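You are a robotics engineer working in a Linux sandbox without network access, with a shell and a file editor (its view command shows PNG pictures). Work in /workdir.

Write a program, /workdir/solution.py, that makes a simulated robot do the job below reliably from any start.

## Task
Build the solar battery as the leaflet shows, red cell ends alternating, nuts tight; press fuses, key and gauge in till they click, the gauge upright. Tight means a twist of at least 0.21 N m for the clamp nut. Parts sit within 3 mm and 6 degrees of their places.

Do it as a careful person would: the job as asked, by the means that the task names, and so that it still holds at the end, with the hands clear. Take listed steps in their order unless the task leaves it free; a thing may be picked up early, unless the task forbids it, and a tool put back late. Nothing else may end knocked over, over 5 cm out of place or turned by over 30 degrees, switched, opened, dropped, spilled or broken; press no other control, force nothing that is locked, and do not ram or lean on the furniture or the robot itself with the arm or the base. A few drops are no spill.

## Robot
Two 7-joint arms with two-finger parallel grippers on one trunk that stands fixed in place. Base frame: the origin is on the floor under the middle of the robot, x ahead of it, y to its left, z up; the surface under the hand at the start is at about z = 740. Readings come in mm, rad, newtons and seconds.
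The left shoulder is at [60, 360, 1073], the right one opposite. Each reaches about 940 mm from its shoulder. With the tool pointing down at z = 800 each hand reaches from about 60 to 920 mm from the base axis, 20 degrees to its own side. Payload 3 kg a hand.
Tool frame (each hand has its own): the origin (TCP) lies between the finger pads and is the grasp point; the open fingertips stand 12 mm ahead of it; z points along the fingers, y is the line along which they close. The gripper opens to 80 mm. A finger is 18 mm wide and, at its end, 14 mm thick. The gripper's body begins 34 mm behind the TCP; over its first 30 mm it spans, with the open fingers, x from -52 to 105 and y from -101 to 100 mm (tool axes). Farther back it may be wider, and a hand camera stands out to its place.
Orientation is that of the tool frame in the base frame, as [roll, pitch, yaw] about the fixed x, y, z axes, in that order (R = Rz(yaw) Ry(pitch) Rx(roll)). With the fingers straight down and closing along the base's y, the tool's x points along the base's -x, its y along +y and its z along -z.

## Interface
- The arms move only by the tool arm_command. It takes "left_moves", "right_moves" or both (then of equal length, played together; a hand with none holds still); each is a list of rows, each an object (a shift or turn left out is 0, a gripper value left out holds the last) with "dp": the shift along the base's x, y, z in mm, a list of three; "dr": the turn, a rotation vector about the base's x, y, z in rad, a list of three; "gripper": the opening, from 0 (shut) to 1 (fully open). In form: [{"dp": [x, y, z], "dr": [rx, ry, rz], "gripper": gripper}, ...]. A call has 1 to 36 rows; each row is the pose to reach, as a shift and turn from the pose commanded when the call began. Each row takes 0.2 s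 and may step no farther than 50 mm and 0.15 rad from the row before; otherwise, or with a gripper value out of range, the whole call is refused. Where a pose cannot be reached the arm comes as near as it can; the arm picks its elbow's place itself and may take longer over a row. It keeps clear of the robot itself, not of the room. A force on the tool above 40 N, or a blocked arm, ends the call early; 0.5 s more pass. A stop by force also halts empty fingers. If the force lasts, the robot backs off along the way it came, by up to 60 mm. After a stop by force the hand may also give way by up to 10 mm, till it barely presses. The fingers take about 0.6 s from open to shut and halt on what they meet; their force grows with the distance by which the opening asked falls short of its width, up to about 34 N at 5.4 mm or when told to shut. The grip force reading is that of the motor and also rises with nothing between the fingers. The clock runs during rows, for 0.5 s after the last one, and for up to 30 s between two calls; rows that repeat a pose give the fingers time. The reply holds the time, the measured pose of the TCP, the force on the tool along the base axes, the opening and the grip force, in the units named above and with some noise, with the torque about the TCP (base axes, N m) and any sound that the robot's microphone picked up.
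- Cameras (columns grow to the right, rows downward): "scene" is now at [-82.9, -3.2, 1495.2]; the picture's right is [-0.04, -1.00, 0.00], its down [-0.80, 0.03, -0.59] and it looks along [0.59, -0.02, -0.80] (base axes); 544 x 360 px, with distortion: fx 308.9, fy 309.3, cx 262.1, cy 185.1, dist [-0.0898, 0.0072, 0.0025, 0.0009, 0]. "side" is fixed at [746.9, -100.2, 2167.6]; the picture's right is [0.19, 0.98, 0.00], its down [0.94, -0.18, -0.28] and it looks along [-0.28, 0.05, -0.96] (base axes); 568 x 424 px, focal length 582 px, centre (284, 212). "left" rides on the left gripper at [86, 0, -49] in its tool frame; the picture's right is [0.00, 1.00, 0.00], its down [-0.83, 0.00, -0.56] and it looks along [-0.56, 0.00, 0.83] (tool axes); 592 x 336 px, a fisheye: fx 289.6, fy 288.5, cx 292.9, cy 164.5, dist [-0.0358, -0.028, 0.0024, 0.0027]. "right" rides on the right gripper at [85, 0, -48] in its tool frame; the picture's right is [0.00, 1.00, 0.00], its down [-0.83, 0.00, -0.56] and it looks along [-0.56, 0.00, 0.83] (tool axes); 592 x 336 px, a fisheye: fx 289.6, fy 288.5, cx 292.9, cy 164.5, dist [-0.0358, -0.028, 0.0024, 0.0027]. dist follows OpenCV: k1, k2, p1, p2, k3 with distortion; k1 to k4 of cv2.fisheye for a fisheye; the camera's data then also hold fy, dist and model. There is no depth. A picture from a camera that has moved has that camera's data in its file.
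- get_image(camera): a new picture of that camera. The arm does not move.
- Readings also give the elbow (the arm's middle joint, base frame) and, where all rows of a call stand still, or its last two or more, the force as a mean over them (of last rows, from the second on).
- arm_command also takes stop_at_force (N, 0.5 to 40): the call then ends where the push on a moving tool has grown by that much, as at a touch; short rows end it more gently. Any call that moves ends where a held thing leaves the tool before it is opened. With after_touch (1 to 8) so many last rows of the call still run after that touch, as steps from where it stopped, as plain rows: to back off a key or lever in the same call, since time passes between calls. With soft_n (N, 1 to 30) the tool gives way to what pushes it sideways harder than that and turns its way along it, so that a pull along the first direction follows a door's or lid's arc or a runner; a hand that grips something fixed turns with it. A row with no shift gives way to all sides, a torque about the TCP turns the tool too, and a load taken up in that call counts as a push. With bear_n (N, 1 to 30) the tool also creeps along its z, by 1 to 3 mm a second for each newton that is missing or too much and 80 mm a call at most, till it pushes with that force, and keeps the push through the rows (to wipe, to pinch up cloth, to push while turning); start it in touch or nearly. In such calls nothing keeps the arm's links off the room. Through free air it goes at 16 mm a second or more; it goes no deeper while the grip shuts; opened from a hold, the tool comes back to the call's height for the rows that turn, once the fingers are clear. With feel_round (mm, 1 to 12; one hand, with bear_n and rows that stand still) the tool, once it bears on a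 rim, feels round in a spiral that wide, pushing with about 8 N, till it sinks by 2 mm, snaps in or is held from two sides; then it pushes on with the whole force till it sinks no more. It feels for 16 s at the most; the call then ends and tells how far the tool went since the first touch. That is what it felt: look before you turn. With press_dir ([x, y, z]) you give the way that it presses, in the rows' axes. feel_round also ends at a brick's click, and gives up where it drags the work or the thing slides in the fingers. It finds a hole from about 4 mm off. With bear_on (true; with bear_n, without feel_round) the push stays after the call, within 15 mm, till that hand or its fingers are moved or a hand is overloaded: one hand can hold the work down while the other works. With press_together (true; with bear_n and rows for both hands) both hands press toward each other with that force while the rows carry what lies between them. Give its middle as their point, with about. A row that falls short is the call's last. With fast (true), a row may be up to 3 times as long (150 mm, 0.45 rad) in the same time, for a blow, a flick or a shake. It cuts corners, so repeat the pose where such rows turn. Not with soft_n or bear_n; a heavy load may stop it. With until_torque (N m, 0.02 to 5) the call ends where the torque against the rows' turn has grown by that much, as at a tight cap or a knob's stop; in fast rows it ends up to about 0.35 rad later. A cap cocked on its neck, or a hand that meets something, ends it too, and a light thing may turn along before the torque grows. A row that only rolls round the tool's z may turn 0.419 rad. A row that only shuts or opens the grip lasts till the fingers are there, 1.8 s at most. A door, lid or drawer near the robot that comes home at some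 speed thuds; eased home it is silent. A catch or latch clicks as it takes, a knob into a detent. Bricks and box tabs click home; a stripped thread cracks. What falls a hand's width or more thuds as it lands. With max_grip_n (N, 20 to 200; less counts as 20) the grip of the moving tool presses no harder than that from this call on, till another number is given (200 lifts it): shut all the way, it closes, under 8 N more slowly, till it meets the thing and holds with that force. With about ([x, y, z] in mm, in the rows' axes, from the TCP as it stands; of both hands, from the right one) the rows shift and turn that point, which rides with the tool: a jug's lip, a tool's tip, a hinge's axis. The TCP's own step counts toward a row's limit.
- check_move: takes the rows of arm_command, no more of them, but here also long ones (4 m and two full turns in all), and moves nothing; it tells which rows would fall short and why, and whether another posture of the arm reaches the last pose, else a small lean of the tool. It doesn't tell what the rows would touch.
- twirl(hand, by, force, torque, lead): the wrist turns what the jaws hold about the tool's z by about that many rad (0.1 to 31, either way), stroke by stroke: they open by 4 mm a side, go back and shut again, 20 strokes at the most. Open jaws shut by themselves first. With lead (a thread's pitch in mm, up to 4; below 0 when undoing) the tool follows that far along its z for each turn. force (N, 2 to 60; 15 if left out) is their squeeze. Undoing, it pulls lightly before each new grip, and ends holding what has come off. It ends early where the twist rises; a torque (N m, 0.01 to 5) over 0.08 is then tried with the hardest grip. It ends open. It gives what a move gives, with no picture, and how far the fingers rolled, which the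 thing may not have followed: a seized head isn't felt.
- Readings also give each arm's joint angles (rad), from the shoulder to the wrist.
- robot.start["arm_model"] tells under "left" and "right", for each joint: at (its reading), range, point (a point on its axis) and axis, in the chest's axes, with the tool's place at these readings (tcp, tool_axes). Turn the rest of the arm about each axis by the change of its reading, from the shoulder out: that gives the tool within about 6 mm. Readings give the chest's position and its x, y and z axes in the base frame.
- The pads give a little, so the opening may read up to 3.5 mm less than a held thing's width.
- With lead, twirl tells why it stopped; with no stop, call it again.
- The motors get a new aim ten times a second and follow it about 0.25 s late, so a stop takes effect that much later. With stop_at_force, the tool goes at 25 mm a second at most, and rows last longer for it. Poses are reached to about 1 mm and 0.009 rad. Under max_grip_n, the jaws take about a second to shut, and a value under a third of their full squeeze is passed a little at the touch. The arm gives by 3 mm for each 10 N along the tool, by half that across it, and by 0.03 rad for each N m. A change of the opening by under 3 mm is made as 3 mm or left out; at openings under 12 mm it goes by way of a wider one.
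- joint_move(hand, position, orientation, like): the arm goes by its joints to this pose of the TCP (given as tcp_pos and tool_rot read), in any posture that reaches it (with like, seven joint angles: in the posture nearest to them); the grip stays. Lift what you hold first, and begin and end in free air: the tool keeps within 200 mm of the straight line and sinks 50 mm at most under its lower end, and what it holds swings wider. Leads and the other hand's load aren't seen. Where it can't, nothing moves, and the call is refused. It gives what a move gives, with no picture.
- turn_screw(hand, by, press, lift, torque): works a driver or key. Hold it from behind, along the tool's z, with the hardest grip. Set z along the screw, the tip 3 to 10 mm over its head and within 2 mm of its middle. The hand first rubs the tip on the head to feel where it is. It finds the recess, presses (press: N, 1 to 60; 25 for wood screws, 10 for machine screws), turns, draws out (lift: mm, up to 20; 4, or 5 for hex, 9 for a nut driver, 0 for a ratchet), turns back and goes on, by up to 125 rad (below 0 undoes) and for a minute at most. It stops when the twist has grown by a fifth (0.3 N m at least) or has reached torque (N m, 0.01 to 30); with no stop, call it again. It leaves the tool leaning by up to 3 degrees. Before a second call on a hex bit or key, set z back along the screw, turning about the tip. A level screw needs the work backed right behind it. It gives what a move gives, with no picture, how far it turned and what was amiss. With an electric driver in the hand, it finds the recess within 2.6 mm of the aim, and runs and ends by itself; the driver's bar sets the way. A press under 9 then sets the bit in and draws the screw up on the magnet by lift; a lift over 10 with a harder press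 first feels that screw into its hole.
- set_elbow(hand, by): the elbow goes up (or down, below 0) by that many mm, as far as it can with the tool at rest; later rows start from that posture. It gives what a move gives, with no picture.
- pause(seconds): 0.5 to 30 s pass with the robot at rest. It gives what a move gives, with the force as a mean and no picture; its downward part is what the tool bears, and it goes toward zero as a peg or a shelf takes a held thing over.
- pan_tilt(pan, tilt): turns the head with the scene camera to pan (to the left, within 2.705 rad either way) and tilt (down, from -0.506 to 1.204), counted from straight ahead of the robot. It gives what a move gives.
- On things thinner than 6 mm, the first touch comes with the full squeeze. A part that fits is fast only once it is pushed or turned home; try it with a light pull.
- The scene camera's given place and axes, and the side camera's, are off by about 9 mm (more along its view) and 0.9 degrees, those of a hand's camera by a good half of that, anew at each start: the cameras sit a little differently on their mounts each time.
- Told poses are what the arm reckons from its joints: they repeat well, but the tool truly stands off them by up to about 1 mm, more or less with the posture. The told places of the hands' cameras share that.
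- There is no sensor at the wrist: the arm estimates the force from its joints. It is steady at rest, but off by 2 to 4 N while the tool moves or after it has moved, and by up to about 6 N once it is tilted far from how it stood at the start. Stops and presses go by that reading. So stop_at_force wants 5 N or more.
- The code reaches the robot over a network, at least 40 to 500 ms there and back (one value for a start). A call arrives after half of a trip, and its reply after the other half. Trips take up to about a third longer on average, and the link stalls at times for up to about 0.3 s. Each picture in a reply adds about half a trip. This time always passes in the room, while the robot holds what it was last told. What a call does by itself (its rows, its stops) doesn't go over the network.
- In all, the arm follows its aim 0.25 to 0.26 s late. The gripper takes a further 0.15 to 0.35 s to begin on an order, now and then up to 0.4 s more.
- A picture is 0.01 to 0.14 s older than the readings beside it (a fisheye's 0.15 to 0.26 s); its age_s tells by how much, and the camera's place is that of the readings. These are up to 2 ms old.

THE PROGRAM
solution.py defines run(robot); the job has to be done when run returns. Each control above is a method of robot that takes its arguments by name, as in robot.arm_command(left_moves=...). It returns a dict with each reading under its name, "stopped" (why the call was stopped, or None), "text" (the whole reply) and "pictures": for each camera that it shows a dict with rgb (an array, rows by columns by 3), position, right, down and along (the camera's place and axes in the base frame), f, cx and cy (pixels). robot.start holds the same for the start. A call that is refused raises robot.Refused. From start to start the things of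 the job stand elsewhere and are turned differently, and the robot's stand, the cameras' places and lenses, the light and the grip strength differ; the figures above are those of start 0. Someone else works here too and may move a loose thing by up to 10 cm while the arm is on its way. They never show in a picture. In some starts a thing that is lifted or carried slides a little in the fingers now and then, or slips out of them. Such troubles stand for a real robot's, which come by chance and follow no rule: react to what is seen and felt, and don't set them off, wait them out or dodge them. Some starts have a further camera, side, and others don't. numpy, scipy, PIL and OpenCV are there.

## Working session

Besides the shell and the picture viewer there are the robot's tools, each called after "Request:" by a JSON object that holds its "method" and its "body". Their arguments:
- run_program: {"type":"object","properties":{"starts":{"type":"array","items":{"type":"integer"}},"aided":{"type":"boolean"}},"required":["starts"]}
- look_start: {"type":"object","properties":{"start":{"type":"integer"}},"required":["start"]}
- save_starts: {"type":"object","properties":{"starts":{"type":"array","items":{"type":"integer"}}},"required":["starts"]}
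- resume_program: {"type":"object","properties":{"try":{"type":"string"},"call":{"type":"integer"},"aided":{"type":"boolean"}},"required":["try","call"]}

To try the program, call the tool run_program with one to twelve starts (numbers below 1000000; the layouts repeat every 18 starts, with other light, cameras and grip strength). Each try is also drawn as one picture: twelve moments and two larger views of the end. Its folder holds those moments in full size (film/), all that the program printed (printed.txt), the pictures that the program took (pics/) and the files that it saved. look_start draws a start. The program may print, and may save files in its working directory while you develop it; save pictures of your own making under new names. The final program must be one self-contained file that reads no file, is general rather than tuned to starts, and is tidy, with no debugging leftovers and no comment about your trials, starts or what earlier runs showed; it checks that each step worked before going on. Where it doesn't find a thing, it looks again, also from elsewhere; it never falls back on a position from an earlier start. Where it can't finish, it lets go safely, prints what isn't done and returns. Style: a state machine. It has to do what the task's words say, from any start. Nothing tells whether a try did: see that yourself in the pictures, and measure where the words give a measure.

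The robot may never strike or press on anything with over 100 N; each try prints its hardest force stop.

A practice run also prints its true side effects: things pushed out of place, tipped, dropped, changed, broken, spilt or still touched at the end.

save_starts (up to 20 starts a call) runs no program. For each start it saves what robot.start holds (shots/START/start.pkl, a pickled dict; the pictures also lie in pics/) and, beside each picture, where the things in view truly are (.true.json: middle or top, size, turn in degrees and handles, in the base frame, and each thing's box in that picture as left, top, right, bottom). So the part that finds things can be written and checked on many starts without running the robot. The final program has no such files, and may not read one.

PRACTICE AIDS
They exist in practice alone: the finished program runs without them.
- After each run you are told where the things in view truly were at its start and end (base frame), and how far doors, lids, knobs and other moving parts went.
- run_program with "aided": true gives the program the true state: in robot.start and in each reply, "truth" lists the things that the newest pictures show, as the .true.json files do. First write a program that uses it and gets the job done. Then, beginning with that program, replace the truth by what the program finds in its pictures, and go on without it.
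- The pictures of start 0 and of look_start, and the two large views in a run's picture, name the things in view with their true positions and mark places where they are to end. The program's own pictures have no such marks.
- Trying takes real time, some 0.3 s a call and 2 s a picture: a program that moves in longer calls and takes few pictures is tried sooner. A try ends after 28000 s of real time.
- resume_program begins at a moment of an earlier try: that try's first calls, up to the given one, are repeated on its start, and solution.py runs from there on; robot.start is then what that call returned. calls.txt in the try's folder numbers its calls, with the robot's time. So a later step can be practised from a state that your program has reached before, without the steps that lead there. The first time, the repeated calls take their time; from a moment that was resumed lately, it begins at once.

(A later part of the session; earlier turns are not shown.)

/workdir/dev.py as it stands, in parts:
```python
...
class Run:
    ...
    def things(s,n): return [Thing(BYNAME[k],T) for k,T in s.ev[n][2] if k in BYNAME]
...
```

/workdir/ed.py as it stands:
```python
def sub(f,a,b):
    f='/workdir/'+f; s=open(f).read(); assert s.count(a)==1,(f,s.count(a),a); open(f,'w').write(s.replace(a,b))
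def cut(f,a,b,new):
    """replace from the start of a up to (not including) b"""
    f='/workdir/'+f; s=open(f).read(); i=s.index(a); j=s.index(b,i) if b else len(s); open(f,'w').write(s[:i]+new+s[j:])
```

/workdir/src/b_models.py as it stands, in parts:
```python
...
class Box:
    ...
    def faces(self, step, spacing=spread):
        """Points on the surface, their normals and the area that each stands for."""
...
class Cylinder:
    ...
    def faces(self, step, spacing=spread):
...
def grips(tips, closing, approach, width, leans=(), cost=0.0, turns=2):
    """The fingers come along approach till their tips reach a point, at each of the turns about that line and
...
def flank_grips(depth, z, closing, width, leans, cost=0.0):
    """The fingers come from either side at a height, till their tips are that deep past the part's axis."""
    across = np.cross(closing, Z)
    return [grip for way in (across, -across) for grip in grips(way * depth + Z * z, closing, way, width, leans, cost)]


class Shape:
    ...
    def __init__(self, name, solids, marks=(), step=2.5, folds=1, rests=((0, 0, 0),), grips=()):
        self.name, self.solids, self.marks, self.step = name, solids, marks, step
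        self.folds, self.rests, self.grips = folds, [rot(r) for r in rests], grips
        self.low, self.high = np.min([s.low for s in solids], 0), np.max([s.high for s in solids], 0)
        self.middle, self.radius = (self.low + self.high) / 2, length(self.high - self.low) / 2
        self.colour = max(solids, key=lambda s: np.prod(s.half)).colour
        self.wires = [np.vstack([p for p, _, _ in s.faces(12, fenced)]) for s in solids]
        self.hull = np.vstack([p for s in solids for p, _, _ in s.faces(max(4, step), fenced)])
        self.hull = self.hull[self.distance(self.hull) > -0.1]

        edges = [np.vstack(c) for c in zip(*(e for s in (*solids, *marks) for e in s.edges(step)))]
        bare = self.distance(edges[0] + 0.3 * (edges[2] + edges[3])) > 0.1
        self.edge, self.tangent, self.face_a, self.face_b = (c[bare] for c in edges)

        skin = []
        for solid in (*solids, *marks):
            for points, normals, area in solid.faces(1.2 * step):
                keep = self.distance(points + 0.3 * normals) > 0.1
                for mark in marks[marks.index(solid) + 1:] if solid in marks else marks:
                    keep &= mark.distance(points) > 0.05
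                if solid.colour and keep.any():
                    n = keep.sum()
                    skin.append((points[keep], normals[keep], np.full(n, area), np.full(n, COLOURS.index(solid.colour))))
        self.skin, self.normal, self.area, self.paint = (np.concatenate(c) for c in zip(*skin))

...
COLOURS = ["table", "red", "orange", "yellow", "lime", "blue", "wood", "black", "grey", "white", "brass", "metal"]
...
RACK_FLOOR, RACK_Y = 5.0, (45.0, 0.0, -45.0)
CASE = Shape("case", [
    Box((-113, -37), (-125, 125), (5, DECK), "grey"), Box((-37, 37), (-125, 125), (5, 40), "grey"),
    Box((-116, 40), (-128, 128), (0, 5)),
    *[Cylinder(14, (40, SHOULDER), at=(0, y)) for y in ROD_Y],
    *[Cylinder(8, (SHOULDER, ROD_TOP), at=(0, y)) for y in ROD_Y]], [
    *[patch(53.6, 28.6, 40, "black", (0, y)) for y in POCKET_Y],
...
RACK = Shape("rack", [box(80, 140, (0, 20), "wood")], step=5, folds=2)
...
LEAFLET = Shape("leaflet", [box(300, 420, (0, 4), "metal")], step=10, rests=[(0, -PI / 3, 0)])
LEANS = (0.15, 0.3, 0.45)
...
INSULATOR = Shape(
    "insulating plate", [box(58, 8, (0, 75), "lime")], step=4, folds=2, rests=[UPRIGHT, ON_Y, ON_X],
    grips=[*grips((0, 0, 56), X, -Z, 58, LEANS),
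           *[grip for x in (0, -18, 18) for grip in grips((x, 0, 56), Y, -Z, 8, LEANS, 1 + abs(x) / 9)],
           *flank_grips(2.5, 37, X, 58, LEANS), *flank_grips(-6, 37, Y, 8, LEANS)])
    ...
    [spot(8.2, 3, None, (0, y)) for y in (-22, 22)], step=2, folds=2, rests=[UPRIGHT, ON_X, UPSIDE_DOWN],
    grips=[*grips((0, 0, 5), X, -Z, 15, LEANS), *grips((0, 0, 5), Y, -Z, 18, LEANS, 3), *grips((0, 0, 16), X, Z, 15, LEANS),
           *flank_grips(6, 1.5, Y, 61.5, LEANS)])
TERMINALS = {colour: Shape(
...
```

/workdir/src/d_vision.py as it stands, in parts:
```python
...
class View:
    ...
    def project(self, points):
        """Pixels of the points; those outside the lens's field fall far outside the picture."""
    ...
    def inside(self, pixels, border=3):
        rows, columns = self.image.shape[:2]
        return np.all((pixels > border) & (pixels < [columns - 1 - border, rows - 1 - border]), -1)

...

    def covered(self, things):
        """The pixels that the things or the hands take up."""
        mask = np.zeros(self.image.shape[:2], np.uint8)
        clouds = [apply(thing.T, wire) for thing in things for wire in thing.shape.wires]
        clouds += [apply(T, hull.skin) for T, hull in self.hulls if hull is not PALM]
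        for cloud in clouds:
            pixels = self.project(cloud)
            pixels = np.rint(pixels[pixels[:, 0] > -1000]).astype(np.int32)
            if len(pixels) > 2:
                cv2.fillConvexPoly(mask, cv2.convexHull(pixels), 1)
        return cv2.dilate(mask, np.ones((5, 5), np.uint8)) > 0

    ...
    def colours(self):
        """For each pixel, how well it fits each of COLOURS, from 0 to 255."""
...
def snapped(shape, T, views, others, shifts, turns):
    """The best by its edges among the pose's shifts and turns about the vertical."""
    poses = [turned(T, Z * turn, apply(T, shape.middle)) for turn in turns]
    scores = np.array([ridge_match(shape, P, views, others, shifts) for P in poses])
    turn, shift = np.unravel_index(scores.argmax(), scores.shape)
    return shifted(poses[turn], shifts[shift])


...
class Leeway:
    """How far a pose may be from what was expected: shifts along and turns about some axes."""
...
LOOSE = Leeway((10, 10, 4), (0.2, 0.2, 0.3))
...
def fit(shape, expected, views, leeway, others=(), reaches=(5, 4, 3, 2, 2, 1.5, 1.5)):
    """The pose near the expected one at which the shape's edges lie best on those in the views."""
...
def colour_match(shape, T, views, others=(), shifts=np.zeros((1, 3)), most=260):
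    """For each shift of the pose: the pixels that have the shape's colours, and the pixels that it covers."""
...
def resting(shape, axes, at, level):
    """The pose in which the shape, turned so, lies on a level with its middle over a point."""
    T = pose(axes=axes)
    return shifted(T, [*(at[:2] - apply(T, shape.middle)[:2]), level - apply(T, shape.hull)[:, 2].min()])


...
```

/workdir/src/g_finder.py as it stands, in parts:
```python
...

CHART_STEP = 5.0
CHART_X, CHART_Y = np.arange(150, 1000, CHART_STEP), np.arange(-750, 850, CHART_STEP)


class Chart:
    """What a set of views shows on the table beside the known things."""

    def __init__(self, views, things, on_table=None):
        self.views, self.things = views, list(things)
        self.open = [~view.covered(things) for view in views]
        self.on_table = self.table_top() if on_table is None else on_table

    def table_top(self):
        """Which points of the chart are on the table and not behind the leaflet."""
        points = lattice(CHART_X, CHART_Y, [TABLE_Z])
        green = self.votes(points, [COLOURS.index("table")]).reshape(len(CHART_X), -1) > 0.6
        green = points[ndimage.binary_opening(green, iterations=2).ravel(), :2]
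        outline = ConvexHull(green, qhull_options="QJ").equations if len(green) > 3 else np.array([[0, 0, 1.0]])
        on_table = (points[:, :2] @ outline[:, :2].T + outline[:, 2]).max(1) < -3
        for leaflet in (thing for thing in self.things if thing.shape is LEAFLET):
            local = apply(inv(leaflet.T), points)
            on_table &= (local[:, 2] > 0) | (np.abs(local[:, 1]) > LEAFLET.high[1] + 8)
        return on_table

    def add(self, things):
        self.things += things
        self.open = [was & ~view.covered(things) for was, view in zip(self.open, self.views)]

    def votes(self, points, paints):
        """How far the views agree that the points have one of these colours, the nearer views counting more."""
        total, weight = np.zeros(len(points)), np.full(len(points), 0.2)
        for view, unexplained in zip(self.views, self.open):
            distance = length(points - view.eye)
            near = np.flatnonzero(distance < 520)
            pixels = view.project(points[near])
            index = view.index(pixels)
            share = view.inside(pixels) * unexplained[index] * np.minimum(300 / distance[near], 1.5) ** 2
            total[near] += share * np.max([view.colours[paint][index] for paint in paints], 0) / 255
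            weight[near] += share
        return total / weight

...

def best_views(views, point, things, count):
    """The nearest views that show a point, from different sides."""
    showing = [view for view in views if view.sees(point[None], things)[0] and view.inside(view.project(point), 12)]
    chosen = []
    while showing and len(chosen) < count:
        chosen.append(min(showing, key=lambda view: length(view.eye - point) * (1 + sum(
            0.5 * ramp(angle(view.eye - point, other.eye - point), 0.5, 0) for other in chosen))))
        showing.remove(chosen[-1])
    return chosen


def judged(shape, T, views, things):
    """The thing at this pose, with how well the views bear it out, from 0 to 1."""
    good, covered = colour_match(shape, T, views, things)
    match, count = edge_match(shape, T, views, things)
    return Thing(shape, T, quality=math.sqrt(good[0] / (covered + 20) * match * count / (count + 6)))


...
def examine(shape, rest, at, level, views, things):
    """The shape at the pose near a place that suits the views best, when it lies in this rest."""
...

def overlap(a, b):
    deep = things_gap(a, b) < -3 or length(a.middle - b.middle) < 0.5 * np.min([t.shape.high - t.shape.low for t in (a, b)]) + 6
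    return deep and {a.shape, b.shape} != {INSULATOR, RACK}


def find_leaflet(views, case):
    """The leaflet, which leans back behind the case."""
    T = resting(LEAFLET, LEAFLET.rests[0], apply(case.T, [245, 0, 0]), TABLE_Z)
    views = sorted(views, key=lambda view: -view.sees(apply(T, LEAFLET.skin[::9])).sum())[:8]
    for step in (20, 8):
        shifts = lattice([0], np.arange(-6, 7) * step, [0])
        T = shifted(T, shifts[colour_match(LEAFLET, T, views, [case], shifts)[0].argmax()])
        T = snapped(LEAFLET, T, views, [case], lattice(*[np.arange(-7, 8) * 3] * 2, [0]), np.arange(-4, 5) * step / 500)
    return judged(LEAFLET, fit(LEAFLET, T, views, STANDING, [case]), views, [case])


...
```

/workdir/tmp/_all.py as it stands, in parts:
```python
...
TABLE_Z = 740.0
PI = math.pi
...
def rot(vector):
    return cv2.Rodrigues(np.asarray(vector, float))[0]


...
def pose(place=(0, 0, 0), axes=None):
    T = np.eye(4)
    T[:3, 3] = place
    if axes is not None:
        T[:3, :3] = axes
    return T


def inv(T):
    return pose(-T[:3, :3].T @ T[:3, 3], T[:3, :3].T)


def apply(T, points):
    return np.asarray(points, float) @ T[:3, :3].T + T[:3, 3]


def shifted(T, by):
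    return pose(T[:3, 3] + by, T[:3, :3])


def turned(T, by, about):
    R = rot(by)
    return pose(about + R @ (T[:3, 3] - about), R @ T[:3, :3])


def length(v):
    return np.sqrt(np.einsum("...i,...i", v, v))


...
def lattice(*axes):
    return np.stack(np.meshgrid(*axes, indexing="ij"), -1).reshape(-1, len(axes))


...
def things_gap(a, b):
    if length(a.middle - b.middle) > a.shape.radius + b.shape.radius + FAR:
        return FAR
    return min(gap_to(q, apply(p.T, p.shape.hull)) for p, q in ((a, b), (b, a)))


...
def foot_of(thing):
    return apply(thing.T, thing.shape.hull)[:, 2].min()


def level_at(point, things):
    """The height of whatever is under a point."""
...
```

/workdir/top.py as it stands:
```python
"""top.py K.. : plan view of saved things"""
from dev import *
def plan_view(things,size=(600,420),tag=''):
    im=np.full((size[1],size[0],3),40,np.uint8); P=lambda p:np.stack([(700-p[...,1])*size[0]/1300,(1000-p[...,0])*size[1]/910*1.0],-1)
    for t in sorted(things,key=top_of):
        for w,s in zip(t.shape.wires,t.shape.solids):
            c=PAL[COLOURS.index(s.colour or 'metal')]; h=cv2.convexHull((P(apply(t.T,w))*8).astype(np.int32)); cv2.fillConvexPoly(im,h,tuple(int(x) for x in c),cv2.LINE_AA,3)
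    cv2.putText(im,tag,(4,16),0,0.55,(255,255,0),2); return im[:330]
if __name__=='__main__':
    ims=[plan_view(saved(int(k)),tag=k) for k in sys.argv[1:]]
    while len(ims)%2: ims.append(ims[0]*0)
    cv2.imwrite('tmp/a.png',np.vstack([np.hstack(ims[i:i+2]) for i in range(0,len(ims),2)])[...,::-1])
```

```bash
cd /workdir && python3 - <<'E'
from ed import *
sub('src/b_models.py','''LEANS, 3), *grips((0, 0, 16), X, Z, 15, LEANS),
           *flank_grips(6, 1.5, Y, 61.5, LEANS)])''','''LEANS, 3), *grips((0, 0, 7), Y, Z, 61.5, LEANS),
           *flank_grips(6, 1.5, Y, 61.5, LEANS), *flank_grips(6, 13, Y, 18, LEANS[:2])])''')

# ---- vision
sub('src/d_vision.py','''    def covered(self, things):
        """The pixels that the things or the hands take up."""
        mask = np.zeros(self.image.shape[:2], np.uint8)
        clouds = [apply(thing.T, wire) for thing in things for wire in thing.shape.wires]
''','''    def covered(self, things, colours=None):
        """The pixels that the hands and the things take up; if colours are given, only their pieces in those."""
        mask = np.zeros(self.image.shape[:2], np.uint8)
        clouds = [apply(thing.T, wire) for thing in things for colour, wire in thing.shape.wires
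                  if colours is None or colour in colours]
''')
sub('src/b_models.py','self.wires = [np.vstack([p for p, _, _ in s.faces(12, fenced)]) for s in solids]','self.wires = [(s.colour, np.vstack([p for p, _, _ in s.faces(12, fenced)])) for s in (*solids, *marks)]')
sub('top.py','for w,s in zip(t.shape.wires,t.shape.solids):','for (_,w),s in zip(t.shape.wires,t.shape.solids):')

# ---- finder
cut('src/g_finder.py','CHART_STEP = 5.0','def best_views(','''CHART_STEP = 5.0
CHART_X, CHART_Y = np.arange(150, 1000, CHART_STEP), np.arange(-750, 850, CHART_STEP)
LOOKALIKES = {"red": {"red", "orange"}, "orange": {"red", "orange", "wood", "brass"}, "blue": {"blue"},
              "yellow": {"yellow", "lime", "brass"}, "lime": {"yellow", "lime"}}


class Chart:
    """What a set of views shows on the table beside the known things."""

    def __init__(self, views, things, on_table=None):
        self.views, self.things = views, list(things)
        self.open = [~view.covered(things) for view in views]
        self.on_table = self.table_top() if on_table is None else on_table

    def greenness(self):
        """For each point of the chart, how much it looks like the table, and how well it is seen."""
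        found = self.votes(lattice(CHART_X, CHART_Y, [TABLE_Z]), [COLOURS.index("table")], self.open)
        return [chart.reshape(len(CHART_X), -1) for chart in found]

    def table_top(self):
        """Which points of the chart are on the table and not behind the leaflet."""
        points = lattice(CHART_X, CHART_Y, [TABLE_Z])
        green = points[ndimage.binary_opening(self.greenness()[0] > 0.6, iterations=2).ravel(), :2]
        outline = ConvexHull(green, qhull_options="QJ").equations if len(green) > 3 else np.array([[0, 0, 1.0]])
        on_table = (points[:, :2] @ outline[:, :2].T + outline[:, 2]).max(1) < -3
        for leaflet in (thing for thing in self.things if thing.shape is LEAFLET):
            local = apply(inv(leaflet.T), points)
            on_table &= (local[:, 2] > 0) | (np.abs(local[:, 1]) > LEAFLET.high[1] + 8)
        return on_table

    def clutter(self):
        """Which points of the chart are taken up by things that are too broad for parts."""
        green, weight = self.greenness()
        core = ndimage.distance_transform_edt((green < 0.35) & (weight > 0.5) & self.on_table.reshape(green.shape))
        return ndimage.binary_dilation(core * CHART_STEP > 40, iterations=12).ravel()

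    def votes(self, points, paints, masks):
        """How far the views agree that the points have one of these colours, and the weight of the views at each point."""
        total, weight = np.zeros(len(points)), np.full(len(points), 0.2)
        for view, unexplained in zip(self.views, masks):
            distance = length(points - view.eye)
            near = np.flatnonzero(distance < 520)
            pixels = view.project(points[near])
            index = view.index(pixels)
            share = view.inside(pixels) * unexplained[index] * np.minimum(300 / distance[near], 1.5) ** 2
            total[near] += share * np.max([view.colours[paint][index] for paint in paints], 0) / 255
            weight[near] += share
        return total / weight, weight

    def spots(self, shape, rest, count, masks):
        """The places at which the views show most of the shape's colours."""
        lying = apply(resting(shape, rest, np.zeros(3), TABLE_Z), shape.hull)
        extent = np.ptp(lying, axis=0)
        points = lattice(CHART_X, CHART_Y, [TABLE_Z + max(0.6 * extent[2], extent[2] - 40)])
        painted = np.bincount(shape.paint, shape.area, len(COLOURS)) * [colour != "metal" for colour in COLOURS]
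        chart = self.votes(points, np.flatnonzero(painted > 0.05 * shape.area.sum()), masks)[0].reshape(len(CHART_X), -1)
        inner, outer = (ndimage.gaussian_filter(chart, size / CHART_STEP).ravel()
                        for size in (0.25 * extent[:2].min(), 0.8 * extent[:2].max()))
        chart = (inner - outer) * self.on_table
        found, least = [], max(0.15, 0.35 * chart.max())
        while len(found) < count and chart.max() > least:
            found.append(points[chart.argmax()])
            chart[length(points - found[-1]) < 6 + 0.6 * extent[:2].max()] = 0
        return found

    def near(self, point):
        return best_views(self.views, point, self.things, 4) or self.views[-4:]

    def standing(self, shape, count):
        """Candidates for things of a shape that stand on the table as they usually do."""
        return [examine(shape, shape.rests[0], at, TABLE_Z, near, self.things)
                for at in self.spots(shape, shape.rests[0], count + (2 if shape.radius > 50 else 4), self.open)
                if (near := best_views(self.views, at, self.things, 4))]

    def tumbled(self, shape, count):
        """Candidates for things of a shape that lie any way: also on other things, or propped up by them."""
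        masks = [~view.covered(self.things, LOOKALIKES.get(shape.colour)) for view in self.views]
        found = []
        for k, rest in enumerate(shape.rests):
            for at in self.spots(shape, rest, count + 2, masks):
                top = level_at(at, self.things)
                levels = {TABLE_Z, top} | ({TABLE_Z + RACK_FLOOR} if shape is INSULATOR and k == 0 and top > TABLE_Z else set())
                for level in levels:
                    found.append(examine(shape, rest, at, level, self.near([*at[:2], top + 10]), self.things))
                    found[-1].quality -= 0.04 * (k > 0)
        found.sort(key=lambda thing: -thing.quality)
        if found and found[min(count, len(found)) - 1].quality < 0.75:
            found += [propped(thing, self.near(thing.middle + 10 * Z), self.things) for thing in found[:count + 5]]
        return found

    def take(self, pool, wanted, least=0.5):
        """Adds the best of the candidates to the known things, as far as they are wanted and there is room for them."""
        wanted, found = list(wanted), []
        for thing in sorted(pool, key=lambda thing: -thing.quality):
            if thing.quality > least and thing.shape in wanted and not any(overlap(thing, t) for t in self.things + found):
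                wanted.remove(thing.shape)
                found.append(thing)
        self.things += found
        self.open = [was & ~view.covered(found) for was, view in zip(self.open, self.views)]

    def find(self, wanted):
        self.take([thing for shape, count in Counter(wanted).items() for thing in self.standing(shape, count)], wanted)

    def find_again(self, wanted, guesses):
        """Finds things that may lie any way. guesses are things as they may well be."""
        pool = [settled(guess, self.near(guess.middle + guess.shape.radius * Z), self.things)
                for guess in guesses if guess.shape in wanted]
        self.take(pool + [thing for shape, count in Counter(wanted).items() for thing in self.tumbled(shape, count)], wanted)


''')
sub('src/g_finder.py','''def best_views(views, point, things, count):
    """The nearest views that show a point, from different sides."""
''','''def best_views(views, point, things, count):
    """The nearest views that show a point, from different sides."""
    point = np.asarray(point)
''')
cut('src/g_finder.py','def overlap(a, b):','def find_leaflet','''def settled(guess, views, things):
    """The thing at the pose near a guess, or a little over it, that suits the views best."""
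    shifts = lattice(*[np.arange(-4, 4.1, 2)] * 2, np.arange(-2, 13, 2))
    T = snapped(guess.shape, guess.T, views, things, shifts, [0.0])
    thing = judged(guess.shape, fit(guess.shape, T, views, Leeway((3, 3, 3), (0.05, 0.05, 0.1)), things), views, things)
    return replace(thing, fitted=guess.fitted, quality=thing.quality + 0.03)


def propped(rough, views, things):
    """The thing at the pose, tilted any way from a rough one, that suits the views best."""
    shape, T = rough.shape, rough.T
    for turn, axis in itertools.product((0.4, 0.3, 0.2, 0.15, 0.1), (X, Y, Z)):
        shifts = lattice(*[np.arange(-2, 3) * turn * shape.radius / 4] * 3)
        poses = [turned(T, axis * turn * k, apply(T, shape.middle)) for k in (0, -1, 1)]
        scores = np.array([2 * good - covered for good, covered in (colour_match(shape, P, views, things, shifts) for P in poses)])
        best, shift = np.unravel_index(scores.argmax(), scores.shape)
        T = shifted(poses[best], shifts[shift])
    T = fit(shape, fit(shape, T, views, LOOSE, things), views, LOOSE, things)
    if shape is INSULATOR and T[2, 2] < 0:
        T = turned(T, T[:3, 0] * PI, apply(T, shape.middle))
    if not shape.folds and abs(T[2, 2]) < 0.9:
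        T = T @ pose(axes=rot(Z * math.atan2(-T[2, 1], -T[2, 0])))
    thing = judged(shape, T, views, things)
    return replace(thing, quality=thing.quality - 0.07 - 0.05 * max(0, TABLE_Z - 1.5 - foot_of(thing)))


def overlap(a, b):
    """Whether two things can't both be where they seem to be."""
    if a.fitted and (b.fitted or b.shape is CASE) or (a.shape, b.shape) == (INSULATOR, RACK) and a.upright:
        return False
    return things_gap(a, b) < -3 or length(a.middle - b.middle) < 0.5 * np.min([t.shape.high - t.shape.low for t in (a, b)]) + 6


''')
E
export OMP_NUM_THREADS=1 OPENBLAS_NUM_THREADS=1; python3 t10.py link
```

```text
link 0 [0. 0. 1.]  | r | l | r | r w15 z[ 0.  0. -1.] 0
link 1 [-1.  0.  0.]  | r* | l* | r> | r> w62 z[1.  0.  0.3] > w15 z[ 0.  0. -1.] 4
link 2 [ 0.  0. -1.]  | r>* | l>* | r>* | r>* w62 z[0. 0. 1.] > w18 z[1. 0. 0.] 2
```

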